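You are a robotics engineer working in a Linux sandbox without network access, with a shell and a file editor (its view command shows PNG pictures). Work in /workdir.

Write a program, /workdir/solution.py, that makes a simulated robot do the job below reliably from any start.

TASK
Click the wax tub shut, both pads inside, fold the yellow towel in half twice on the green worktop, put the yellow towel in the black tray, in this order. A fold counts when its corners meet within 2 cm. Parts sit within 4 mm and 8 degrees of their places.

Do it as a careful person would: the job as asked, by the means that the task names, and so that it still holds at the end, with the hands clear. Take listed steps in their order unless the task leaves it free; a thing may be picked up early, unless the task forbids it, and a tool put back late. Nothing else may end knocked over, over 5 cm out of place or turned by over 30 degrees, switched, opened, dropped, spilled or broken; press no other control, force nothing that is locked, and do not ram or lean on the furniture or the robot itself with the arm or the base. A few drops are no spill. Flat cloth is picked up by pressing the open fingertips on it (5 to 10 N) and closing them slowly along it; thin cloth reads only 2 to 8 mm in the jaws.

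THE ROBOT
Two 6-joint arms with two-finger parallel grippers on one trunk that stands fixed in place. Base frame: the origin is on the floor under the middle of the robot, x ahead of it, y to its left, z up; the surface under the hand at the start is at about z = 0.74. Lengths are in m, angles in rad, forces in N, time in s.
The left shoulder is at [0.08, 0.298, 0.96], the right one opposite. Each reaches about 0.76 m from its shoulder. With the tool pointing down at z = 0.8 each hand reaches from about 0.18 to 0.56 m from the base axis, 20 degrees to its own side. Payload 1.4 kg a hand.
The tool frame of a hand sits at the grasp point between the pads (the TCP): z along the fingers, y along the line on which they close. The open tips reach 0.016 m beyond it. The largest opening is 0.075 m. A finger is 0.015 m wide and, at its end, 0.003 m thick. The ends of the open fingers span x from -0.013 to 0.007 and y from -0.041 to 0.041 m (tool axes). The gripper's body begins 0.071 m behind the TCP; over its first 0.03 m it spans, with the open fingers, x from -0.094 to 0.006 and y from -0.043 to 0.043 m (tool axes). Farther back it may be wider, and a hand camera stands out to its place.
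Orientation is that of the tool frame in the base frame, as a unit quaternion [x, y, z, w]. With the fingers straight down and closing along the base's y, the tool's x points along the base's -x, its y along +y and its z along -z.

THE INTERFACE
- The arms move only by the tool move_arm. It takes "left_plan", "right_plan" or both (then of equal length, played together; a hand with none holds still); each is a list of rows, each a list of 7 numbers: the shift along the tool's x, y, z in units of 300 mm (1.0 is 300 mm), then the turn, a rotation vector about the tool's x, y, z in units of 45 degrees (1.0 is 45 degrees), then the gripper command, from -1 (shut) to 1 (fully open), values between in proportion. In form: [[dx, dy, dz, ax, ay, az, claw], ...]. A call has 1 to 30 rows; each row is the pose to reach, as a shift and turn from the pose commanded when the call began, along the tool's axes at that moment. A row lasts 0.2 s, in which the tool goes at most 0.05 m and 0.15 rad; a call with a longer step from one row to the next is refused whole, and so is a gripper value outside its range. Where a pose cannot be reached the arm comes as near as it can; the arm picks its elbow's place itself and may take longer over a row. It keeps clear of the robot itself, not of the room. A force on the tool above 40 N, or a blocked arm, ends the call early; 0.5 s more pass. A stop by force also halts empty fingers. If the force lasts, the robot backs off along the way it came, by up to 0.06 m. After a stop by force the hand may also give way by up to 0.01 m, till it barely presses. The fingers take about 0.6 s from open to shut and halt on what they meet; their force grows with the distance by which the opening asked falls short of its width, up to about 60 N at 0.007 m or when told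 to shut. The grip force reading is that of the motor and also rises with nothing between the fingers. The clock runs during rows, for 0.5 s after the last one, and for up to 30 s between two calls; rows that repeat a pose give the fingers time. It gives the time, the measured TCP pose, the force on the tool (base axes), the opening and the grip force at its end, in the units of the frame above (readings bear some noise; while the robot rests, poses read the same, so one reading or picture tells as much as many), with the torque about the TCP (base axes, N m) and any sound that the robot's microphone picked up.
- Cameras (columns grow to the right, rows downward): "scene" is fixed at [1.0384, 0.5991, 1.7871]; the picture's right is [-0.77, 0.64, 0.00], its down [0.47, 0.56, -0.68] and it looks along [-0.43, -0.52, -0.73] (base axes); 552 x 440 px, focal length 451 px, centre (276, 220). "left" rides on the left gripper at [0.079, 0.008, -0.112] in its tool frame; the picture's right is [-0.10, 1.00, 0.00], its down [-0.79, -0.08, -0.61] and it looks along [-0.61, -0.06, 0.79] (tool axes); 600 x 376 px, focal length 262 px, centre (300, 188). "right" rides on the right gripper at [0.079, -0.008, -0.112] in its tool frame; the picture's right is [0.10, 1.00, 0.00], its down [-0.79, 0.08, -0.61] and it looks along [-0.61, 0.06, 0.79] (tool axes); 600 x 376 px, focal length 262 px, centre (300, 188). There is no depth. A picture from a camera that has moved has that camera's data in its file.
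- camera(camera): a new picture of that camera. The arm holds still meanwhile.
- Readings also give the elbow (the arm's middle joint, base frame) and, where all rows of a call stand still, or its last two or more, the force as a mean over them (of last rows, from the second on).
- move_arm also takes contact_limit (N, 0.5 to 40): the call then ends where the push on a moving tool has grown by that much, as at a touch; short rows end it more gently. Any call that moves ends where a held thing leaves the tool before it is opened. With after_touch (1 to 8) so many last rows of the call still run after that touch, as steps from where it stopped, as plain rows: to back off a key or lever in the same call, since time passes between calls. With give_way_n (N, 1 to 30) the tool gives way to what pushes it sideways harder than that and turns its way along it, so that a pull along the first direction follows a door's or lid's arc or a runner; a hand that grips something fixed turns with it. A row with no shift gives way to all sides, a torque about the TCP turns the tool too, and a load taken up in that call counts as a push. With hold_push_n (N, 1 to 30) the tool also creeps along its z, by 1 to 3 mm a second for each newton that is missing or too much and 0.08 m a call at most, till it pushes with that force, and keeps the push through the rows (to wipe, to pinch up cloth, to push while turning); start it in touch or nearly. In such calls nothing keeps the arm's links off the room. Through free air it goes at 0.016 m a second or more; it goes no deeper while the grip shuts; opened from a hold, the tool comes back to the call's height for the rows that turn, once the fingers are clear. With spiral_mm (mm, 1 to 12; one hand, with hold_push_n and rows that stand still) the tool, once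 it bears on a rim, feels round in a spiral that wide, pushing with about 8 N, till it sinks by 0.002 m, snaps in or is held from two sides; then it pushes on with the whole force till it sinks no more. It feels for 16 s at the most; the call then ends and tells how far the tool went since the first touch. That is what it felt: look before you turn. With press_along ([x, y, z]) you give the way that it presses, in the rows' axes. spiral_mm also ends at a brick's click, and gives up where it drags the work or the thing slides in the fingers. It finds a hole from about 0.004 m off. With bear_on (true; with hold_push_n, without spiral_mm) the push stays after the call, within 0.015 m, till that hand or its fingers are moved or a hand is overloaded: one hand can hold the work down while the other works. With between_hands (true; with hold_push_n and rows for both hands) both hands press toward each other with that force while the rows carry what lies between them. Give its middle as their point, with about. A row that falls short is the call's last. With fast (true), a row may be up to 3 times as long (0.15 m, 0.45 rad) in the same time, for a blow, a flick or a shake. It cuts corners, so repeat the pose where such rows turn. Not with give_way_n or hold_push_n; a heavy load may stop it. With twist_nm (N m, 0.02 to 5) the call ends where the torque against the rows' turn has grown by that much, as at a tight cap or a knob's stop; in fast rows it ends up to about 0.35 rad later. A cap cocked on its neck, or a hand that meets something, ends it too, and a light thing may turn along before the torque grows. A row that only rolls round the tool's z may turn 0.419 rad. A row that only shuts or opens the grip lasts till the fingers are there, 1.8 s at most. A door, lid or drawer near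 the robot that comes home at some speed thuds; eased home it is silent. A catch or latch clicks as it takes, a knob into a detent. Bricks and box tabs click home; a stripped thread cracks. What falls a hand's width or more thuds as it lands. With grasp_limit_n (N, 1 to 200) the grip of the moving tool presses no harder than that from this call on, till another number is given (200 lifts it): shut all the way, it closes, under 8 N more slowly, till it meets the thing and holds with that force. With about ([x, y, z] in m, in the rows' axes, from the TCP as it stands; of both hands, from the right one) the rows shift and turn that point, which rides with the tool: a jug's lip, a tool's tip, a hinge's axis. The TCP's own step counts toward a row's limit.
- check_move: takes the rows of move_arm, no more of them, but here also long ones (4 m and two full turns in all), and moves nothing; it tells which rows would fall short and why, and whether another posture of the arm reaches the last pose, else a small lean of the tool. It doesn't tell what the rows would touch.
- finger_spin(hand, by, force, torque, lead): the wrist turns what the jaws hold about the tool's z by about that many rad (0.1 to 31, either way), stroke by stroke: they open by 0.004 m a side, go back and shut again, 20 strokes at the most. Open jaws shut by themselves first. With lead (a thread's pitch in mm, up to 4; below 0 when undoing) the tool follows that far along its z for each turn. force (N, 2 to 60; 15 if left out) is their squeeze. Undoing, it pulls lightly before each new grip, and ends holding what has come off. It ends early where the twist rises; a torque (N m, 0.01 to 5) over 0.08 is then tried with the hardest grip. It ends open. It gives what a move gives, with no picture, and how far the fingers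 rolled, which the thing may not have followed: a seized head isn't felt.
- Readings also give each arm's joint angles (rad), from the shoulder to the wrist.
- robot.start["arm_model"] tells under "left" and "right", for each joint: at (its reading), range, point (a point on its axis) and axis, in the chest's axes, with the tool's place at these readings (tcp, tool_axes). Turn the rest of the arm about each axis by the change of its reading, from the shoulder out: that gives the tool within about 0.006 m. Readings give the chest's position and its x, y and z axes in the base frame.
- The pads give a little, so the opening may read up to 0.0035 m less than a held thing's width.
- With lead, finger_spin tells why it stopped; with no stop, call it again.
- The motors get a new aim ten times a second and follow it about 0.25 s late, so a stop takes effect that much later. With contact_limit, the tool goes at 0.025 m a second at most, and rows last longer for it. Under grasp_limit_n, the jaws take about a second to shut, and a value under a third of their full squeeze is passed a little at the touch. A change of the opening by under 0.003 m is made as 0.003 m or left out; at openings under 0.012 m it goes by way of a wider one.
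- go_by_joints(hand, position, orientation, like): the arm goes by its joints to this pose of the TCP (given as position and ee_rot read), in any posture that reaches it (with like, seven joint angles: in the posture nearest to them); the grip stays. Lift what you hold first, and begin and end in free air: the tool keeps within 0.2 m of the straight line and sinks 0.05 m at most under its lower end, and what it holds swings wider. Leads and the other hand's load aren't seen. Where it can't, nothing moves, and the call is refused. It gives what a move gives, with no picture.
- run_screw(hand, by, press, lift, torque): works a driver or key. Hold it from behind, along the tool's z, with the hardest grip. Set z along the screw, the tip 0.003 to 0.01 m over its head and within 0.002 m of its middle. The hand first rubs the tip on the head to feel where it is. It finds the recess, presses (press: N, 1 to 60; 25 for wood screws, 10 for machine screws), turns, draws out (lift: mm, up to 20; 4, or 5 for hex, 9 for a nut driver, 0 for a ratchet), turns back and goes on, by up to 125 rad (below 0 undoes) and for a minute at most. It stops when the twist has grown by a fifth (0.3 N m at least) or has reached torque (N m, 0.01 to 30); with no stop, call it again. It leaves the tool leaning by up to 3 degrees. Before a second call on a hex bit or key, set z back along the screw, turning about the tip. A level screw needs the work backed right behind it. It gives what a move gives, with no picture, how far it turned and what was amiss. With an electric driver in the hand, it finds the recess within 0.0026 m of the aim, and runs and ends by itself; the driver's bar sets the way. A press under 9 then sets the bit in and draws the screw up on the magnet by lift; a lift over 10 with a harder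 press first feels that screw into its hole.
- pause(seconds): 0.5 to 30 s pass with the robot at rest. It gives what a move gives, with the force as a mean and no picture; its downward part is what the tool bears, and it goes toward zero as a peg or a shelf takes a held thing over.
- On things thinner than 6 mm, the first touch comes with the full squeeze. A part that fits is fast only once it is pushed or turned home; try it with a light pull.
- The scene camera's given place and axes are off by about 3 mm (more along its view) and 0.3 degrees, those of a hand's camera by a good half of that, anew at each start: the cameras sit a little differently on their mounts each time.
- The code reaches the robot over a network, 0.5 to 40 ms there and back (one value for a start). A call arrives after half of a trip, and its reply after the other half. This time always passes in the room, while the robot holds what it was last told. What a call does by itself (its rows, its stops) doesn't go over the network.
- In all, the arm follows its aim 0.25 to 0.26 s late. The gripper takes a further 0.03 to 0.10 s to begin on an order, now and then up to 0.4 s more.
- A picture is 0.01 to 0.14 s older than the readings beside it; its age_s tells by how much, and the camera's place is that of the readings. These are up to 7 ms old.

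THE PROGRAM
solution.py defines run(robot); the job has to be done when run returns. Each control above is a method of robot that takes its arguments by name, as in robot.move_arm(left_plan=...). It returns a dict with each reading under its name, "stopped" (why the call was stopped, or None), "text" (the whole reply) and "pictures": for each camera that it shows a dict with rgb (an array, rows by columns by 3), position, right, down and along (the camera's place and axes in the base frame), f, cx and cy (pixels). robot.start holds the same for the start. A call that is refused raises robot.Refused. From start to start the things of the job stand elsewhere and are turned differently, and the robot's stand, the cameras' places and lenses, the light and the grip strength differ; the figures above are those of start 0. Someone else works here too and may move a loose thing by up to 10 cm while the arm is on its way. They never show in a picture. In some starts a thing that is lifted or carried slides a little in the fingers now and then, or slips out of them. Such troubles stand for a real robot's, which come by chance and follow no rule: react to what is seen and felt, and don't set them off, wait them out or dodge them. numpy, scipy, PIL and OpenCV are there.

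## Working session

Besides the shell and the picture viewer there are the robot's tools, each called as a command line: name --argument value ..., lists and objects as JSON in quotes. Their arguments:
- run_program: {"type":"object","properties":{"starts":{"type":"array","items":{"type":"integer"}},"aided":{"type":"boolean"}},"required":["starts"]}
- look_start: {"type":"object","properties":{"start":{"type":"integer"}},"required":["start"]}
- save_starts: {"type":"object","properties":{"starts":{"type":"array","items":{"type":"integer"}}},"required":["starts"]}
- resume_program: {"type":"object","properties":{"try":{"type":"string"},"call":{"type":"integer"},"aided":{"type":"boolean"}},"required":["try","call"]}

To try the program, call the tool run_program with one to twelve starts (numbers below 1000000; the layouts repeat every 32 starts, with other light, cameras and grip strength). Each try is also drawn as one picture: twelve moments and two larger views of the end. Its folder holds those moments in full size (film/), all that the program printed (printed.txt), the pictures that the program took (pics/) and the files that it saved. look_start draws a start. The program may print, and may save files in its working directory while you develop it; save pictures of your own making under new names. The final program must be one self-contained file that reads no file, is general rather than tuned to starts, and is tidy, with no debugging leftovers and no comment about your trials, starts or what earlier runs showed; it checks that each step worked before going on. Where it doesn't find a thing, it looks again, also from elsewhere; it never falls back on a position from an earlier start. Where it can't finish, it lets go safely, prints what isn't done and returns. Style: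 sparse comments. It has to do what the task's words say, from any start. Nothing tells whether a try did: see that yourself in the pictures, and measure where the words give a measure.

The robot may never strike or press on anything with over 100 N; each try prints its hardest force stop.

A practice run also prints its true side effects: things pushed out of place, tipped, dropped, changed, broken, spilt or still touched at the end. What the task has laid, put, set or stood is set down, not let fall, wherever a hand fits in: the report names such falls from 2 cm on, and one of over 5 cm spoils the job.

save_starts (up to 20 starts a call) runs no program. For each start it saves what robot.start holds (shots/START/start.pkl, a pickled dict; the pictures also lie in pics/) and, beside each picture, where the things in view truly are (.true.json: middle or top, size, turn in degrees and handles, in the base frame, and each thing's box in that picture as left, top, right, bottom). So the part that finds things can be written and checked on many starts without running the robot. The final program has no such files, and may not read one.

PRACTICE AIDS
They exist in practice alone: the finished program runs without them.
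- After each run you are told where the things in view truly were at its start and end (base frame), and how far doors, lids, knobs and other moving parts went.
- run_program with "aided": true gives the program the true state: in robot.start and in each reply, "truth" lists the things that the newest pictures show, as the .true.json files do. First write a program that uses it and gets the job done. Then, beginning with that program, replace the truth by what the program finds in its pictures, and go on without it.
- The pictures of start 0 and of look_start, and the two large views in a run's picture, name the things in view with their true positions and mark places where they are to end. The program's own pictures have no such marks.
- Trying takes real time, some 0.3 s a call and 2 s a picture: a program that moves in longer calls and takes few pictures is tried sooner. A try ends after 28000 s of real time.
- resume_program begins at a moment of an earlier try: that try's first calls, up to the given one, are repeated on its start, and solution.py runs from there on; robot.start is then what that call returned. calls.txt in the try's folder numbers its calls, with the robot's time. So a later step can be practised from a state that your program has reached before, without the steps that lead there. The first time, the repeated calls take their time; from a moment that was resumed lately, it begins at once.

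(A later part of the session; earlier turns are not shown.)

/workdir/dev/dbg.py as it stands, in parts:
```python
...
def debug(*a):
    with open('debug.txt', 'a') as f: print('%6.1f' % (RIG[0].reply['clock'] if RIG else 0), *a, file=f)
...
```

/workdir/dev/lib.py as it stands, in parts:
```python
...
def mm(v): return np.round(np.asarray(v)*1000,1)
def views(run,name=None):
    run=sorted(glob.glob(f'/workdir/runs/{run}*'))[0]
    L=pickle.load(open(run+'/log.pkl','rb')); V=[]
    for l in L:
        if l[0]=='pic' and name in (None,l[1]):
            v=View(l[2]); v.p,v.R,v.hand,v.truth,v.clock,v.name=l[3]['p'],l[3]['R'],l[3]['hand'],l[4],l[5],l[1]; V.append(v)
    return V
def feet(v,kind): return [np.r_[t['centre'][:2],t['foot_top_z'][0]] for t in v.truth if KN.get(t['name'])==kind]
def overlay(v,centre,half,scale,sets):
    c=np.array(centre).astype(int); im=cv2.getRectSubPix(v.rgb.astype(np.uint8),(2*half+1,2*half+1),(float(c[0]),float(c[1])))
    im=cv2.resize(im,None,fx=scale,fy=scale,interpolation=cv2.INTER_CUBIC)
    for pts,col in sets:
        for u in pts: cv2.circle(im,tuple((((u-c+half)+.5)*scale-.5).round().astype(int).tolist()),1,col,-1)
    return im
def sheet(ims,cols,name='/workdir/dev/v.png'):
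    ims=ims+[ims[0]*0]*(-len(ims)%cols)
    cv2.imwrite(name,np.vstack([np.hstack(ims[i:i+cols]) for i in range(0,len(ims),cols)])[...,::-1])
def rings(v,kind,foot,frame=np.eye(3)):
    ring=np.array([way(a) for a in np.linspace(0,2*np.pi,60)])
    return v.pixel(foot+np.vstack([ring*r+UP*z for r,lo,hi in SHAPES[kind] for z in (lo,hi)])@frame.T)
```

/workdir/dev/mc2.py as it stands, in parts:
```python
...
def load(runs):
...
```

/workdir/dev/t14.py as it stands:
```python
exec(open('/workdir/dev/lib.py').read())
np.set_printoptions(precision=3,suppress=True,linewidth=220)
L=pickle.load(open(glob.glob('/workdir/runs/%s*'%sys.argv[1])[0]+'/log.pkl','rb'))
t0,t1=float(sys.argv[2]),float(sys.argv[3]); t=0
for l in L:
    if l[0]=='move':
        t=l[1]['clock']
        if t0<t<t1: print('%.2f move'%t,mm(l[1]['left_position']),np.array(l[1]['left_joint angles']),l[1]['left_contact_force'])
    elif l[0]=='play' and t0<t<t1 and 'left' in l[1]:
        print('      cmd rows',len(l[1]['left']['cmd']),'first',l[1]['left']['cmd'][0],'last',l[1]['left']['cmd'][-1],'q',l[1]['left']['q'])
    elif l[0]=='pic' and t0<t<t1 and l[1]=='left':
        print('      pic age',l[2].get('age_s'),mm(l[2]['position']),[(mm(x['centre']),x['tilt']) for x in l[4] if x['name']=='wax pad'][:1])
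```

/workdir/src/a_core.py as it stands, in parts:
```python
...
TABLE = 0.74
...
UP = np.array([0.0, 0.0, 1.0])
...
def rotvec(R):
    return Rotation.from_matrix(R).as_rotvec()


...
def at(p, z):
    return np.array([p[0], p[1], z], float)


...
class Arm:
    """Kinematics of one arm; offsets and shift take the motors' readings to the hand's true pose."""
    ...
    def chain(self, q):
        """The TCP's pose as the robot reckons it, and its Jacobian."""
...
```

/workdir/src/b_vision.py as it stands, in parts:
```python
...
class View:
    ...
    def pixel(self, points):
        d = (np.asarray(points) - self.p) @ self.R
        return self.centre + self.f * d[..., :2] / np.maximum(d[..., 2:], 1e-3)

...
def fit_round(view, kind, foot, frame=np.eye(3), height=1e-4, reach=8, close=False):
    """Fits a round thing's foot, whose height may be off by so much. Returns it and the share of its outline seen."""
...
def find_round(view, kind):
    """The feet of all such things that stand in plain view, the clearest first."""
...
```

```bash
cd /workdir && python3 dev/t14.py 113_start1016 135 171 | cut -c1-190
```

```text
136.10 move [523.2 195.8 854. ] [ 0.208  0.969  0.     0.89   1.162  1.531 -0.005] [-6.4, 1.1, -1.6]
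      cmd rows 15 first [-0.581  0.471  1.907  0.611  1.529 -0.061] last [ 0.206  1.018  0.784  1.237  1.541 -0.019] q [ 0.208  0.968  0.89   1.162  1.531 -0.005]
137.30 move [523.4 195.6 857.7] [ 0.209  0.969  0.     0.874  1.178  1.534 -0.005] [-5.8, 1.4, -0.4]
      pic age 0.083 [436.7 226.1 958.5] [(array([494., 211., 777.]), 0)]
139.00 move [498.2 209.6 832.9] [ 0.19   0.846  0.     1.199  0.981  1.532 -0.014] [-0.3, 0.8, 1.3]
      cmd rows 5 first [ 0.193  0.895  0.985  1.114  1.532 -0.008] last [ 0.184  0.88   1.164  1.     1.532 -0.022] q [ 0.19   0.846  1.198  0.98   1.532 -0.014]
140.20 move [498.9 209.4 832.9] [ 0.19   0.846  0.     1.199  0.977  1.532 -0.014] [0.0, -0.4, 1.6]
      pic age 0.081 [412.4 239.  933.6] [(array([494., 211., 777.]), 0)]
141.40 move [500.  208.  824.8] [ 0.194  0.846  0.     1.229  0.932  1.532 -0.012] [3.6, -0.6, 1.2]
      cmd rows 3 first [ 0.19   0.846  1.199  0.968  1.532 -0.014] last [ 0.19   0.846  1.199  0.946  1.532 -0.014] q [ 0.193  0.847  1.229  0.932  1.532 -0.012]
142.60 move [499.2 207.5 825.9] [ 0.194  0.831  0.     1.253  0.913  1.532 -0.012] [4.0, -0.8, -1.1]
      cmd rows 3 first [ 0.193  0.829  1.229  0.94   1.532 -0.012] last [ 0.193  0.806  1.229  0.941  1.532 -0.012] q [ 0.194  0.831  1.253  0.913  1.532 -0.012]
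143.70 move [498.8 208.  826. ] [ 0.194  0.822  0.     1.267  0.901  1.531 -0.012] [4.2, -0.7, -0.3]
      cmd rows 3 first [ 0.194  0.813  1.253  0.922  1.532 -0.012] last [ 0.194  0.794  1.253  0.934  1.532 -0.012] q [ 0.193  0.823  1.268  0.901  1.531 -0.012]
144.80 move [493.9 208.6 826.8] [ 0.194  0.806  0.     1.293  0.899  1.532 -0.012] [5.2, -1.2, -0.6]
      cmd rows 3 first [ 0.193  0.804  1.268  0.91   1.531 -0.012] last [ 0.193  0.782  1.268  0.925  1.531 -0.012] q [ 0.194  0.807  1.293  0.898  1.532 -0.012]
146.00 move [489.4 209.2 826.2] [ 0.195  0.794  0.     1.318  0.892  1.531 -0.012] [4.4, -1.1, -0.9]
      cmd rows 3 first [ 0.194  0.789  1.293  0.906  1.532 -0.012] last [ 0.194  0.77   1.293  0.913  1.532 -0.012] q [ 0.195  0.795  1.317  0.891  1.531 -0.012]
147.10 move [487.3 209.4 825.7] [ 0.194  0.787  0.     1.333  0.883  1.531 -0.012] [5.0, -0.9, -0.4]
      cmd rows 3 first [ 0.195  0.777  1.317  0.899  1.531 -0.012] last [ 0.195  0.758  1.317  0.901  1.531 -0.012] q [ 0.195  0.787  1.333  0.883  1.531 -0.012]
149.30 move [488.1 208.2 823.8] [ 0.195  0.784  0.     1.347  0.862  1.529 -0.01 ] [1.3, -0.2, 6.2]
      cmd rows 8 first [ 0.195  0.787  1.333  0.875  1.531 -0.012] last [ 0.195  0.787  1.333  0.809  1.531 -0.012] q [ 0.196  0.783  1.347  0.863  1.529 -0.01 ]
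151.20 move [488.7 207.8 823.9] [ 0.197  0.778  0.     1.354  0.852  1.529 -0.01 ] [1.4, 0.5, 6.2]
      cmd rows 7 first [ 0.196  0.783  1.347  0.854  1.535 -0.01 ] last [ 0.196  0.783  1.347  0.797  1.541 -0.01 ] q [ 0.197  0.779  1.355  0.852  1.529 -0.01 ]
153.20 move [489.2 207.9 824. ] [ 0.197  0.773  0.     1.365  0.841  1.529 -0.01 ] [2.1, 0.4, 6.0]
      cmd rows 7 first [ 0.197  0.779  1.355  0.844  1.535 -0.01 ] last [ 0.197  0.779  1.355  0.785  1.544 -0.01 ] q [ 0.197  0.773  1.365  0.841  1.529 -0.01 ]
155.10 move [489.5 207.8 824.3] [ 0.197  0.766  0.     1.377  0.827  1.531 -0.01 ] [1.7, -1.0, 6.6]
      cmd rows 7 first [ 0.197  0.773  1.365  0.832  1.535 -0.01 ] last [ 0.197  0.773  1.365  0.773  1.548 -0.01 ] q [ 0.197  0.765  1.377  0.827  1.531 -0.01 ]
156.80 move [489.4 207.6 824.5] [ 0.197  0.759  0.     1.388  0.815  1.529 -0.01 ] [0.9, -0.5, 5.4]
      cmd rows 6 first [ 0.197  0.765  1.377  0.819  1.537 -0.01 ] last [ 0.197  0.765  1.377  0.769  1.542 -0.01 ] q [ 0.197  0.758  1.388  0.816  1.529 -0.01 ]
158.60 move [489.7 207.6 824.8] [ 0.197  0.749  0.     1.403  0.799  1.531 -0.01 ] [2.3, 0.0, 5.5]
      cmd rows 6 first [ 0.197  0.758  1.388  0.808  1.535 -0.01 ] last [ 0.197  0.758  1.388  0.757  1.545 -0.01 ] q [ 0.198  0.749  1.403  0.8    1.531 -0.01 ]
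160.30 move [489.9 207.4 824.7] [ 0.197  0.744  0.     1.412  0.791  1.531 -0.01 ] [1.4, -0.5, 5.7]
      cmd rows 6 first [ 0.198  0.749  1.403  0.791  1.537 -0.01 ] last [ 0.198  0.749  1.403  0.745  1.55  -0.01 ] q [ 0.198  0.744  1.411  0.79   1.531 -0.01 ]
162.10 move [490.1 207.2 824.9] [ 0.199  0.738  0.     1.422  0.778  1.531 -0.01 ] [2.2, 0.7, 5.2]
      cmd rows 6 first [ 0.198  0.744  1.411  0.782  1.537 -0.01 ] last [ 0.198  0.744  1.411  0.733  1.555 -0.01 ] q [ 0.199  0.738  1.422  0.778  1.531 -0.01 ]
163.00 move [489.3 207.1 823.6] [ 0.197  0.738  0.     1.426  0.777  1.527 -0.01 ] [1.5, 1.2, 7.1]
      cmd rows 2 first [ 0.199  0.756  1.422  0.778  1.531 -0.01 ] last [ 0.199  0.764  1.422  0.778  1.531 -0.01 ] q [ 0.197  0.739  1.426  0.776  1.527 -0.01 ]
164.90 move [490.4 207.3 823.2] [ 0.197  0.738  0.     1.429  0.768  1.531 -0.01 ] [1.3, 1.0, 9.8]
      cmd rows 7 first [ 0.197  0.757  1.426  0.768  1.533 -0.01 ] last [ 0.197  0.774  1.426  0.709  1.544 -0.01 ] q [ 0.198  0.738  1.429  0.768  1.531 -0.01 ]
166.90 move [490.8 207.1 822.4] [ 0.197  0.738  0.     1.431  0.763  1.531 -0.01 ] [-0.2, 0.7, 10.3]
      cmd rows 7 first [ 0.198  0.756  1.429  0.76   1.537 -0.01 ] last [ 0.198  0.784  1.429  0.697  1.552 -0.01 ] q [ 0.198  0.739  1.431  0.763  1.531 -0.01 ]
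169.00 move [491.3 206.8 821.7] [ 0.199  0.74   0.     1.433  0.759  1.531 -0.01 ] [-2.5, 1.2, 11.5]
      cmd rows 8 first [ 0.198  0.757  1.431  0.754  1.537 -0.01 ] last [ 0.198  0.793  1.431  0.685  1.559 -0.01 ] q [ 0.199  0.74   1.432  0.758  1.531 -0.01 ]
170.30 move [491.8 206.6 821.7] [ 0.199  0.74   0.     1.433  0.756  1.531 -0.01 ] [-2.6, 0.9, 11.9]
      pic age 0.087 [396.3 238.8 913.9] [(array([496., 210., 777.]), 0)]
```

```bash
cd /workdir && grep -v "pick \|floor\|settled\| shut" runs/113_start211/debug.txt | cut -c1-130 | sed -n 3,62p
```

```text
  21.9 inspect [490.3 404.  731.3] 0.99 TRUE [488. 405. 740.] tilt 0 0.0 1.0 [[0.74, 0.756, 0], [0.74, 0.756, 0]]
  53.5 held pad [664.6 234.8 760.2] 0.71 [ 3.5 -1.5  5.4] TRUE [659. 238. 764.] tilt 0
  53.5 AGAIN the pad needs another grip
  70.6 inspect [490.  406.  731.4] 0.99 TRUE [488. 405. 740.] tilt 0 0.0 1.0 [[0.74, 0.756, 0], [0.74, 0.756, 0]]
  90.9 held pad [366.4 322.2 757. ] 0.91 [ 2.3 -1.4 11.7] TRUE [366. 323. 765.] tilt 0
  94.8 held pad [506.6 409.1 831. ] 0.87 [ 2.5 -1.2 12.1] TRUE [504. 409. 840.] tilt 1
  94.8 align [490.1 405.2 732.3] [490.2 405.4 732.2] 0.71 TRUE [488. 405. 740.] tilt 0 tilt 0.0
  97.6 held pad [485.  403.6 804. ] 0.9 [ 2.5 -1.2 11.6] TRUE [483. 404. 813.] tilt 2
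  97.6 align2 [489.4 405.  732.3] 0.59 TRUE [488. 405. 740.] tilt 0
 106.4 entered | l tip [490.5 406.3 803. ] F [-3.6 -0.9  0.7] w 44.5 g 22
 107.6 held pad [488.5 404.4 790.6] 0.85 [ 2.4 -1.3 12.2] TRUE [486. 405. 799.] tilt 2
 112.6 inspect [490.7 403.7 731.4] 0.98 TRUE [488. 405. 740.] tilt 0 47.0 0.95 [[0.769, 0.785, 0], [0.74, 0.756, 0]]
 134.1 held pad [578.1 161.7 753.2] 0.81 [ 5.9 -1.9 10. ] TRUE [573. 167. 760.] tilt 1
 138.5 held pad [487.8 407.2 832. ] 0.8 [ 5.7 -1.2 10.6] TRUE [483. 409. 840.] tilt 1
 138.5 align [491.6 404.  732.6] [491.5 403.9 732.5] 0.57 TRUE [488. 405. 740.] tilt 0 tilt 0.2617993877991494
 141.1 held pad [486.3 404.2 809.9] 0.79 [ 6.  -1.4 10.5] TRUE [482. 404. 818.] tilt 1
 141.1 align2 [491.  405.6 732.6] 0.68 TRUE [488. 405. 740.] tilt 0
 147.2 entered | l tip [492.2 407.5 803.5] F [-2.4 -1.4  1.5] w 44.5 g 22
 148.4 held pad [491.2 406.  787.6] 0.51 [ 4.2 -1.3 12.9] TRUE [485. 405. 797.] tilt 2
 148.4 held pad [491.  405.9 787.7] 0.51 [ 4.3 -1.3 12.7] TRUE [485. 405. 797.] tilt 2
 148.4 AGAIN the pad has slipped
 176.1 AGAIN the tub isn't where it was seen
 198.0 AGAIN the tub isn't where it was seen
 217.7 inspect [488.2 405.8 730.8] 0.98 TRUE [486. 405. 740.] tilt 0 47.0 0.94 [[0.769, 0.785, 0], [0.74, 0.756, 0]]
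 236.9 held pad [364.9 321.5 755.1] 0.88 [ 0.9 -1.6 11.4] TRUE [365. 323. 764.] tilt 0
 240.7 held pad [499.7 407.4 832.2] 0.81 [ 1.4 -1.2 10.9] TRUE [497. 408. 840.] tilt 1
 240.7 align [487.9 405.  731.3] [488.1 405.1 731.3] 0.68 TRUE [486. 405. 740.] tilt 0 tilt 0.0
 243.5 held pad [487.  403.9 802.5] 0.83 [ 0.7 -1.5 11.4] TRUE [485. 404. 812.] tilt 1
 243.5 align2 [487.6 404.4 731.4] 0.64 TRUE [486. 405. 740.] tilt 0
 254.3 entered | l tip [486.9 405.5 803.3] F [-1.9 -1.2  0.3] w 44.5 g 22
 255.6 held pad [487.2 404.3 791.3] 0.81 [ 1.  -1.3 11.3] TRUE [485. 405. 769.] tilt 0
 260.6 inspect [488.5 403.2 730.4] 0.97 TRUE [485. 405. 740.] tilt 0 63.0 0.97 [[0.769, 0.785, 0], [0.785, 0.801, 0]]
 282.1 held lid [391.7 106.9 753.7] 0.9 [ 2.  -1.7  9.7] TRUE [391. 113. 761.] tilt 0
 286.9 held lid [511.7 405.5 833. ] 0.9 [ 2.2 -1.4  9.9] TRUE [508. 407. 841.] tilt 0
 286.9 align [488.7 403.9 731.1] [488.9 403.6 731. ] 0.66 TRUE [485. 405. 740.] tilt 0 tilt 0.0
 289.9 held lid [485.2 403.4 802.6] 0.91 [ 2.2 -1.1  9.7] TRUE [483. 403. 812.] tilt 1
 289.9 align2 [487.1 405.4 731.1] 0.38 TRUE [485. 405. 740.] tilt 0
 302.7 entered | l tip [488.9 406.  794.1] F [2.8 1.3 0.1] w 57.5 g 40
 304.0 held lid [486.5 404.5 784.6] 0.89 [ 2.2 -1.4  9.7] TRUE [484. 405. 793.] tilt 1
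 305.2 TEXT ['heard: snap']
 305.2 press 8 | l tip [489.1 406.4 791.6] F [ 4.5  1.4 12.7] w 57.5 g 40
```

```bash
cd /workdir && cat > dev/bias.py <<'E'
import pickle,sys,glob,numpy as np
np.set_printoptions(precision=0,suppress=True,linewidth=200)
for d in sorted(sum([glob.glob('/workdir/runs/%s*'%a) for a in sys.argv[1].split(',')],[])):
  L=pickle.load(open(d+'/log.pkl','rb'))
  for name in sys.argv[2:] or ['left']:
    seg=[[]]; tags=['start']
    for l in L:
        if l[0]=='play' and name in l[1]:
            if l[2]: seg.append([]); tags.append(l[2][:12]); continue
            x=l[1][name]; c=x['cmd']
            if len(c)>=3 and np.abs(x['force']).max()<9:
                seg[-1].append((c[-1]-np.vstack([x['q0'],c])[max(0,len(c)-4)],x['q']-c[-1]))
    s=''
    for t,S in zip(tags,seg):
        if len(S)<8: continue
        S=np.array(S); b=[]
        for j in range(6):
            up,dn=S[S[:,0,j]>.04,1,j],S[S[:,0,j]<-.04,1,j]
            b.append((np.median(up)+np.median(dn))/2 if len(up) and len(dn) else np.nan)
        s+=' | %s n%d %s'%(t,len(S),np.array(b)*1000)
    print(d.split('start')[1],name[0],s)
E
python3 dev/bias.py 113,111; grep -h "out of reach" runs/113_start1016/debug.txt; grep -l "out of reach, appr" runs/*/debug.txt | wc -l;  ls runs/*/debug.txt | wc -l; grep -h "out of reach, appr" runs/*/debug.txt | cut -c8-200 | sed 's/[0-9]\+/N/g' | sort | uniq -c | sort -rn | head -5
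```

```text
1016 l  | start n48 [-0. -3. 11. -5. nan -1.]
1018 l  | start n22 [ 5.  1. 10. -5. nan  2.] | stopped in r n10 [nan  2.  4. -2. nan nan]
1020 l  | start n63 [ 1.  1.  5. -0. nan  0.]
1022 l  | start n29 [ 3.  3.  5. -0. nan  3.] | stopped in r n33 [-2.  1.  4.  3. nan  1.]
1016 l  | start n20 [-1.  2.  5.  1. nan -2.] | out of reach n106 [ -0.  -7.  38. -32.  nan  -0.]
1018 l  | start n53 [ 3.  3.  7. -4. nan  8.]
1020 l  | start n12 [-1.  2.  8.  1. nan  1.] | stopped in r n50 [ 0.  2.  2. -1. nan  2.]
1022 l  | start n47 [ 2.  1.  5. -1. nan  2.]
211 l  | start n85 [-0.  1.  5. -1. nan  4.]
216 l  | start n56 [-0.  0.  4. -4. nan  1.]
346 l  | start n45 [-0.  0.  7. -1. nan  5.]
348 l  | start n47 [ 0. -2.  7.  1. nan  3.]
350 l  | start n48 [-4.  2.  5.  1. nan  3.]
352 l  | start n45 [-0.  1.  4.  2. nan -2.]
353 l  | start n53 [-2. -2. 10. -3. nan  3.]
354 l  | start n27 [-1.  4.  1.  1. nan  2.] | out of reach n42 [-2. 10. 11. -7. nan nan]
  66.7 TEXT ["left hand out of reach, approached as far as the arm can: row 4 (row 4: the arm would meet the robot's body; short by 0.004 m and 0.0 rad)"]
4
344
      5 TEXT ["right hand out of reach, approached as far as the arm can: row N (row N: the arm would meet the robot's body; short by N.N m and N.N rad)"]
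      4 TEXT ["left hand out of reach, approached as far as the arm can: row N (row N: the arm would meet the robot's body; short by N.N m and N.N rad)"]
```

```bash
cd /workdir && cat > dev/t16.py <<'E'
exec(open('/workdir/dev/lib.py').read())
S=pickle.load(open(sorted(glob.glob('/workdir/shots/*/start.pkl'))[0],'rb'))
for d in glob.glob('/workdir/runs/*/debug.txt'):
    if 'out of reach, appr' not in open(d).read(): continue
    try: L=pickle.load(open(d[:-9]+'log.pkl','rb'))
    except: continue
    name='left' if 'left hand out of reach' in open(d).read() else 'right'
    arm=Arm(name,S); E=[]; txt=''
    def flush():
        if len(E)>3: print('     mean rest-cmd',len(E),mm(np.mean(E,0)))
        E.clear()
    print(d.split('/')[-2],name)
    for l in L:
        if l[0]=='move' and 'out of reach' in l[1]['text']: txt=[x for x in l[1]['text'].split('\n') if 'out of reach' in x][0][-100:]
        if l[0]=='play' and name in l[1]:
            x=l[1][name]; a,b=arm.chain(x['cmd'][-1]),arm.chain(x['q']); e=np.r_[b[0]-a[0],rotvec(b[1]@a[1].T)]
            if l[2]: flush(); print('  ',l[2][:14],'rows',len(x['cmd']),'cmd-rest',mm(-e),txt)
            elif np.abs(x['force']).max()<9: E.append(e)
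    flush()
E
python3 dev/t16.py
```

```text
039_start155 right
     mean rest-cmd 40 [-0.2  0.2  0.7  1.8  2.3 -1.1]
   out of reach rows 37 cmd-rest [-120.3 -165.2    9.1   15.9   96.5  -32.7] r as the arm can: row 20 (row 20: the arm would meet the robot's body; short by 0.017 m and 0.0 rad)
   out of reach rows 14 cmd-rest [-120.3 -165.2    9.1   15.7   96.7  -33.7] ar as the arm can: row 1 (row 1: the arm would meet the robot's body; short by 0.02 m and 0.017 rad)
   out of reach rows 14 cmd-rest [-120.3 -165.3    9.1   15.6   97.3  -33.9] r as the arm can: row 1 (row 1: the arm would meet the robot's body; short by 0.019 m and 0.017 rad)
   out of reach rows 6 cmd-rest [ -4.7   3.4 -62.7  -3.   50.  -41.9] r as the arm can: row 1 (row 1: the arm would meet the robot's body; short by 0.016 m and 0.035 rad)
   out of reach rows 2 cmd-rest [  4.4  -2.2  24.1 -13.8 -30.1 -55.5] r as the arm can: row 1 (row 1: the arm would meet the robot's body; short by 0.024 m and 0.052 rad)
     mean rest-cmd 5 [ -5.   -0.6  -0.5  -0.1   7.8 -10.8]
113_start1016 left
     mean rest-cmd 24 [-0.7 -0.2  0.5 -1.6  4.1  0.8]
   out of reach rows 5 cmd-rest [-1.8  0.3 -9.3  0.9 -2.6 -0.1] far as the arm can: row 4 (row 4: the arm would meet the robot's body; short by 0.004 m and 0.0 rad)
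     mean rest-cmd 131 [-4.7  0.  -4.7 -0.5 12.1  0.6]
075_start216 left
     mean rest-cmd 28 [-1.1  0.1 -0.4  1.6  7.4  1.7]
   out of reach rows 5 cmd-rest [-3.4  0.5 -9.5  2.5  9.1 -3.7] far as the arm can: row 4 (row 4: the arm would meet the robot's body; short by 0.006 m and 0.0 rad)
     mean rest-cmd 75 [-4.2  0.7 -6.7  2.5 19.5 -0.8]
113_start354 left
     mean rest-cmd 35 [-1.  -0.1  0.7 -0.4  5.3  0.1]
   out of reach rows 18 cmd-rest [ -0.6   1.6 -25.8  -1.9  -5.9  -7. ] r as the arm can: row 17 (row 17: the arm would meet the robot's body; short by 0.023 m and 0.0 rad)
   out of reach rows 9 cmd-rest [ -4.9   2.4 -52.4  -0.9  12.    6.1] r as the arm can: row 1 (row 1: the arm would meet the robot's body; short by 0.014 m and 0.017 rad)
     mean rest-cmd 65 [-2.2  0.5 -3.1 -0.3 10.7 -4.2]
```

```bash
cd /workdir && cat > dev/t17.py <<'E'
exec(open('/workdir/dev/lib.py').read())
S=pickle.load(open(sorted(glob.glob('/workdir/shots/*/start.pkl'))[0],'rb'))
for name,pat in (('left','113'),('right','109'),('left','109')):
    arm=Arm(name,S); M=[]
    for d in sorted(glob.glob('/workdir/runs/%s*/log.pkl'%pat)):
        E=[]
        for l in pickle.load(open(d,'rb')):
            if l[0]=='play' and name in l[1]:
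                if l[2]: break
                x=l[1][name]; a,b=arm.chain(x['cmd'][-1]),arm.chain(x['q'])
                if np.abs(x['force']).max()<9: E.append(np.r_[b[0]-a[0],rotvec(b[1]@a[1].T)])
        M.append(np.mean(E,0))
    print(name,pat,mm(np.mean(M,0)),mm(np.std(M,0)))
V=[v for v in views('113_start211','left') if 147<v.clock<220]
ims=[]
for v in V[:1]+V[1:6]+V[-2:]:
    t=feet(v,'tub'); f=at(t[0],TABLE) if t else None
    if f is None: continue
    r=fit_round(v,'tub',f,height=0.004,reach=14); print(v.clock,mm(v.hand[0]),mm(r[0]),round(r[1],2),[mm(x) for x in find_round(v,'tub')])
    ims.append(overlay(v,v.pixel(f+UP*.03),80,2,[(rings(v,'tub',r[0]),(255,0,0))]))
sheet(ims,4)
E
python3 dev/t17.py
```

```text
left 113 [-1.2 -0.1  0.5 -0.4  4.3  0.4] [0.6 0.3 0.9 1.  2.6 0.7]
right 109 [ 0.1  0.8  2.   1.8 -0.3 -1.3] [0.7 0.7 1.5 2.6 2.6 2.6]
left 109 [-0.  -0.2  2.  -0.5 -1.7  1.8] [0.5 1.2 1.8 4.8 2.7 2. ]
148.4 [491.9 407.4 801.1] [486.6 405.6 739.6] 0.78 [array([486.4, 405.5, 739.9])]
159.2 [483.2 392.  844.7] [487.7 405.1 730.8] 0.95 [array([485.8, 404.7, 740. ])]
161.6 [473.3 406.4 843.3] [489.2 404.8 727.9] 0.84 [array([486.2, 404.7, 740. ])]
164.0 [485.7 387.6 843.6] [487.3 406.3 731.6] 0.85 [array([485.7, 405.8, 740. ])]
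166.4 [472.6 405.8 841.1] [488.2 403.7 732.6] 0.83 [array([486.4, 403.6, 740. ])]
168.8 [485.9 389.4 843.4] [487.6 406.3 732. ] 0.89 [array([485.9, 405.9, 740. ])]
215.2 [472.1 403.9 842.1] [489.3 404.  727.6] 0.8 [array([486.1, 404. , 740. ])]
217.7 [481.4 395.2 843.5] [487.6 405.6 731.5] 0.85 [array([485.7, 405.4, 740. ])]
```

View /workdir/dev/v.png

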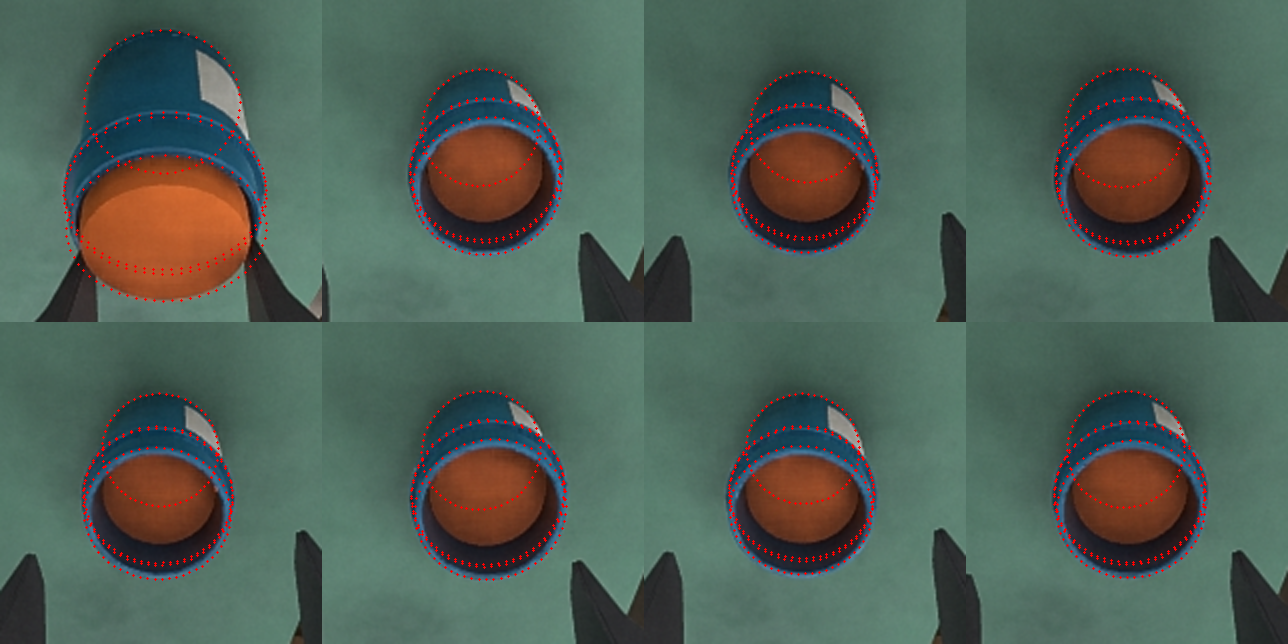

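```bash
cd /workdir && cat src/a_core.py
```

```text
"""Put two wax pads in their tub, click its lid shut, fold the towel twice and lay it in the tray."""
from contextlib import suppress
from itertools import product

import cv2
import numpy as np
from scipy.optimize import least_squares
from scipy.spatial.transform import Rotation

TABLE = 0.74
CLOTH = TABLE + 0.004
UP = np.array([0.0, 0.0, 1.0])
OPEN = 0.075
TIP = np.array([0.002, 0.0, 0.016])
JOINTS = [0, 1, 3, 4, 5, 6]
# Per joint: the lag that friction causes, the play in the gears (rad) and the stiffness (N m / rad).
LAG = np.array([0.006, 0.022, 0.015, 0.011, 0.007, 0.009])
PLAY = np.array([0.0033, 0.0017, 0.0004, 0.0008, 0.0016, 0.0019])
STIFF = np.array([80.0, 80.0, 80.0, 40.0, 10.0, 10.0])
CARRY = TABLE + 0.105
RIM, LID_SEAT = 0.064, 0.052
TRAY, TRAY_RIM = 0.26, 0.04
GRIP_HEIGHT = {"pad": 0.007, "lid": 0.0045}
SQUEEZE = {"pad": 25, "lid": 45}
# By layers of cloth: what the jaws have to read at the first, the second and any later grip.
LEAST_WIDTHS = {1: (0.0018, 0.0018, 0.0014), 2: (0.005, 0.005, 0.004), 4: (0.0114, 0.0096, 0.0077)}
# Round things as cylinders: radius, bottom, top.
SHAPES = {
    "pad": [(0.0225, 0.001, 0.016)],
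    "lid": [(0.030, 0.0, 0.015)],
    "tub": [(0.027, 0.0, 0.064), (0.029, 0.049, 0.051)],
    "mouth": [(0.0247, RIM, RIM)],
}
KINDS = ("pad", "lid", "tub")


class Trouble(Exception):
    """The job can't be finished."""


    """A step failed and is worth another try."""


def rot(v):
    return Rotation.from_rotvec(v).as_matrix()


def rotvec(R):
    return Rotation.from_matrix(R).as_rotvec()


def norm(v):
    return float(np.linalg.norm(v))


def unit(v):
    return np.asarray(v, float) / max(norm(v), 1e-9)


def at(p, z):
    return np.array([p[0], p[1], z], float)


def heading(v):
    return float(np.arctan2(v[1], v[0]))


def way(angle):
    return np.array([np.cos(angle), np.sin(angle), 0.0])


def facing(yaw, tilt=0.0, toward=None):
    """Fingers down, the camera looking along yaw; the fingers lean by tilt toward a heading."""
    lean = np.cross(way(yaw if toward is None else toward), UP)
    return rot(lean * tilt) @ rot(UP * yaw) @ np.diag([-1.0, 1.0, -1.0])


class Arm:
    """Kinematics of one arm; offsets and shift take the motors' readings to the hand's true pose."""

    def __init__(self, name, start):
        model = start["arm_model"][name]
        chest = np.array(start["chest position"])
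        self.name = name
        self.side = 1 if name == "left" else -1
        self.zero = np.array(model["at"])[JOINTS]
        self.low, self.high = np.array(model["range"])[JOINTS].T
        self.low[2] = 0.38
        self.points = np.array(model["point"])[JOINTS] + chest
        self.axes = np.array([unit(model["axis"][j]) for j in JOINTS])
        self.tcp = np.array(model["tcp"]) + chest
        self.frame = Rotation.from_matrix(np.array(model["tool_axes"]).T).as_matrix()
        self.base = at(self.points[0], 0)
        self.offsets, self.shift = np.zeros(6), np.zeros(3)
        self.opening = OPEN
        self.q = self.zero
        self.update(start)
        self.sent = self.motor

    def update(self, reply):
        q = np.array(reply[self.name + "_joint angles"])[JOINTS]
        p, _, J = self.chain(q)
        self.motor = q + np.linalg.pinv(J[:3]) @ (reply[self.name + "_position"] - p)
        self.q = np.clip(self.q, self.motor - PLAY, self.motor + PLAY)
        self.width = reply[self.name + "_grip_width"]
        self.force = np.array(reply.get(self.name + "_mean force", reply[self.name + "_contact_force"]))

    @property
    def p(self):
        return self.fk(self.q)[0]

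    @property
    def R(self):
        return self.fk(self.q)[1]

    def chain(self, q):
        """The TCP's pose as the robot reckons it, and its Jacobian."""
        R, t = np.eye(3), np.zeros(3)
        points, axes = np.zeros((6, 3)), np.zeros((6, 3))
        for i, turn in enumerate(rot(self.axes * (q - self.zero)[:, None])):
            points[i], axes[i] = R @ self.points[i] + t, R @ self.axes[i]
            t = t + R @ (self.points[i] - turn @ self.points[i])
            R = R @ turn
        p = R @ self.tcp + t
        return p, R @ self.frame, np.vstack([np.cross(axes, p - points).T, axes.T])

    def fk(self, q):
        """The true pose of the point between the fingertips, and its Jacobian."""
        p, R, J = self.chain(q + self.offsets)
        J[:3] += np.cross(J[3:].T, R @ TIP).T
        return p + R @ TIP + self.shift, R, J

    def ik(self, p, R, q):
        weight = np.array([1, 1, 1, 0.3, 0.3, 0.3])
        for _ in range(40):
            now_p, now_R, J = self.fk(q)
            error = np.r_[p - now_p, rotvec(R @ now_R.T)] * weight
            if norm(error) < 2e-5:
                break
            J = J * weight[:, None]
            step = J.T @ np.linalg.solve(J @ J.T + 2e-5 * np.eye(6), error)
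            stuck = np.where(step > 0, q >= self.high, q <= self.low)
            if stuck.any():
                step = np.linalg.lstsq(J * ~stuck, error, rcond=1e-3)[0]
            q = np.clip(q + step * min(1, 0.3 / max(np.abs(step).max(), 1e-9)), self.low, self.high)
        return q, norm(error)

    def bend(self, p, R, margin=0.08):
        """The elbow's angle at a pose; 0 if the pose is out of reach."""
        q, error = self.ik(p, R, np.array([-self.bearing(p), 0.7, 1.4, 0.8, 1.57, 0.0]))
        return q[2] * (error < 3e-4 and np.all(q > self.low + margin) and np.all(q < self.high - margin))

    def leaning(self, p, R, toward):
        """Leans an orientation toward a heading till the arm gets to p without stretching."""
        for tilt in np.radians(np.arange(0, 37, 4)):
            leant = rot(np.cross(way(toward), UP) * tilt) @ R
            if self.bend(p, leant) > 0.8:
                break
        return leant

    def lag(self, q):
        """How far each joint trails its command; the shoulder's friction grows with its load."""
        lag = LAG + PLAY
        lag[1] += 0.045 * (norm(self.chain(q)[0][:2] - self.base[:2]) - 0.4)
        return lag

    def bearing(self, p):
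        return heading(np.asarray(p)[:2] - self.base[:2])


class Rig:
    """Moves the soft arms; commands lead each joint by its friction lag."""

    def __init__(self, robot):
        self.robot = robot
        self.left, self.right = Arm("left", robot.start), Arm("right", robot.start)
        self.arms = (self.left, self.right)
        self.scene_fix = np.zeros(6)
        self.reply = robot.start
        self.snapped, self.rested = False, True

    def take(self, reply):
        self.reply, self.rested = reply, False
        self.snapped |= "snap" in str(reply.get("heard"))
        for arm in self.arms:
            arm.update(reply)

    def play(self, plans, **options):
        """plans: for each arm, rows of (joint angles, opening). Returns why it stopped early, if it did."""
        rows = {arm: [(arm.sent, arm.opening)] for arm in plans}
        for i in range(len(next(iter(plans.values())))):
            now = {arm: np.clip(plan[i][0], arm.low + 0.01, arm.high - 0.01) for arm, plan in plans.items()}
            ends = [(arm.chain(rows[arm][-1][0]), arm.chain(q)) for arm, q in now.items()]
            parts = 1 + int(max(max(norm(a[0] - b[0]) / 0.045, norm(rotvec(a[1].T @ b[1])) / 0.14) for a, b in ends))
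            for arm, q in now.items():
                rows[arm] += [(part, plans[arm][i][1]) for part in np.linspace(rows[arm][-1][0], q, parts + 1)[1:]]
        for first in range(1, len(next(iter(rows.values()))), 30):
            call = {}
            for arm in rows:
                p0, R0, _ = arm.chain(arm.sent)
                call[arm.name + "_plan"] = []
                for q, opening in rows[arm][first:first + 30]:
                    p, R, _ = arm.chain(q)
                    row = np.r_[R0.T @ (p - p0) / 0.3, rotvec(R0.T @ R) / (np.pi / 4), np.clip(2 * opening / OPEN - 1, -1, 1)]
                    call[arm.name + "_plan"].append(row.tolist())
            self.take(self.robot.move_arm(**call, **options))
            stop = self.reply["stopped"] or ("out of reach" if "out of reach" in self.reply["text"] else None)
            for arm in rows:
                arm.sent, arm.opening = rows[arm][first:first + 30][-1]
            if stop:
                for arm in rows:
                    arm.sent, arm.opening = arm.motor, rows[arm][first][1]
                return stop
        return None

    def move(self, paths, step=0.03, hold=1, opening=None, **options):
        """paths: for each arm, the same number of (fingertip position, orientation) waypoints."""
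        poses = {arm: [] for arm in paths}
        last = {arm: (arm.p, arm.R) for arm in paths}
        for i in range(len(next(iter(paths.values())))):
            turns = {arm: rotvec(last[arm][1].T @ paths[arm][i][1]) for arm in paths}
            parts = 1 + int(max(max(norm(paths[a][i][0] - last[a][0]) / step, norm(turns[a]) / min(0.13, 6 * step))
                                for a in paths))
            for arm in paths:
                p0, R0 = last[arm]
                for t in np.arange(1, parts + 1) / parts:
                    poses[arm].append((p0 + (paths[arm][i][0] - p0) * t, R0 @ rot(turns[arm] * t)))
                last[arm] = paths[arm][i]
        plans = {}
        for arm in paths:
            q, reached, lead, plan = arm.q, arm.q, np.zeros(6), []
            for p, R in poses[arm]:
                q, error = arm.ik(p, R, q)
                if error > 0.02:
                    raise Again("a place is out of reach")
                moved = np.abs(q - reached) > 0.003
                lead = np.where(moved, np.sign(q - reached), lead)
                reached = np.where(moved, q, reached)
                plan.append((q + lead * arm.lag(q), arm.opening if opening is None else opening))
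            plans[arm] = plan + plan[-1:] * hold
        return self.play(plans, **options)

    def creep(self, aims):
        """Eases the joints' commands over to these angles."""
        rows = 2 + int(max(np.max(np.abs(aim - arm.motor) - arm.lag(arm.q)) for arm, aim in aims.items()).clip(0) / 0.01)
        plans = {}
        for arm, aim in aims.items():
            taut = arm.motor + np.clip(aim - arm.motor, -0.7 * arm.lag(arm.q), 0.7 * arm.lag(arm.q))
            plans[arm] = [(q, arm.opening) for q in np.linspace(taut, aim, rows)]
        return self.play(plans)

    def settle(self, goals, across=0.001, height=0.002, tries=6):
        """Creeps up on fingertip positions: the shoulder sets the height, the wrist the rest; the elbow is too jerky."""
        last = {arm: np.zeros(6) for arm in goals}
        for _ in range(tries):
            aims = {}
            for arm, goal in goals.items():
                p, _, J = arm.fk(arm.q)
                error, step = goal - p, np.zeros(6)
                if abs(error[2]) > height:
                    step[[1, 3, 4]] = np.linalg.lstsq(J[:3, [1, 3, 4]], error, rcond=0.02)[0]
                elif norm(error[:2]) > across:
                    step[3:5] = np.linalg.lstsq(J[:2, 3:5], error[:2], rcond=0.02)[0]
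                step = np.clip(step, -0.08, 0.08) * (np.abs(step) > 0.002)
                if step.any():
                    fresh = arm.q + step + np.sign(step) * arm.lag(arm.q) * np.where(step * last[arm] < 0, 0.75, 0.9)
                    further = arm.sent + np.sign(step) * np.clip(np.abs(step), 0.0035, 0.012)
                    aims[arm] = np.where(step == 0, arm.motor, np.where(step * last[arm] > 0, further, fresh))
                last[arm] = step
            if not aims or self.creep(aims):
                break

    def allows(self, arm, poses):
        """Whether the arm gets to these poses, one after another, clear of the robot itself."""
        if not all(arm.bend(p, R) for p, R in poses):
            return False
        if min(p[0] for p, _ in poses) > 0.3:
            return True
        p0, R0, _ = arm.chain(arm.sent)
        q, rows = arm.q, []
        for p, R in poses:
            q = arm.ik(p - [0.008, 0, 0], R, q)[0]
            p, R, _ = arm.chain(q)
            rows.append(np.r_[R0.T @ (p - p0) / 0.3, rotvec(R0.T @ R) / (np.pi / 4), 1].tolist())
        return "fall short" not in self.robot.check_move(**{arm.name + "_plan": rows})["text"]

    def bearing_on(self, arm, force):
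        """Joint commands that make the fingertips push with this force where they stand."""
        give = arm.fk(arm.q)[2][:3].T @ force / STIFF
        return arm.motor + give + np.clip(give, -LAG, LAG)

    def grip(self, arms, opening, rows=3, **options):
        return self.play({arm: [(arm.motor, w) for w in np.linspace(arm.opening, opening, rows + 1)[1:]] + [(arm.motor, opening)]
                          for arm in arms}, **options)

    def park(self, arms, opening=None):
        """Takes the hands up and aside, out of the scene camera's way."""
        paths = {}
        for arm in arms:
            above = at(arm.p, max(arm.p[2], TABLE + 0.12))
            aside = np.array([0.29, arm.side * 0.38, 0.93])
            if norm(arm.p - aside) > 0.03:
                paths[arm] = [(above, arm.leaning(above, arm.R, arm.bearing(above))), (aside, facing(0))]
        if paths:
            self.move(paths, step=0.04, opening=opening)

    def slide(self, arm, p, R, shift, opening):
        """Presses the fingertips on a thing and slides it along the worktop."""
        self.move({arm: [(p + shift / 2 + UP * 0.07, R), (p + UP * 0.03, R)]}, opening=opening)
        self.move({arm: [(p, R), (p + shift, R)]}, step=0.006)
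        self.move({arm: [(p + shift + UP * 0.07, R)]})

    def look(self, arm=None):
        if arm and not self.rested:
            # A hand comes to rest later than its readings do.
            self.take(self.robot.pause(seconds=0.7))
            self.rested = True
        name = arm.name if arm else "scene"
        return View(self.robot.camera(camera=name)["pictures"][name], arm, self.scene_fix)

    def seek(self, finder, name):
        """What finder makes of the scene camera's view or, failing that, of the hands' views from above."""
        for arm, y in ((None, 0), (None, 0), (self.right, -0.35), (self.right, -0.1), (self.left, 0.1)):
            self.park(self.arms)
            if arm:
                self.move({arm: [(np.array([0.28, y, 0.98]), facing(0))]}, step=0.04)
            found = finder(self.look(arm))
            if found is not None:
                return found
        raise Trouble(f"the {name} can't be found")
```

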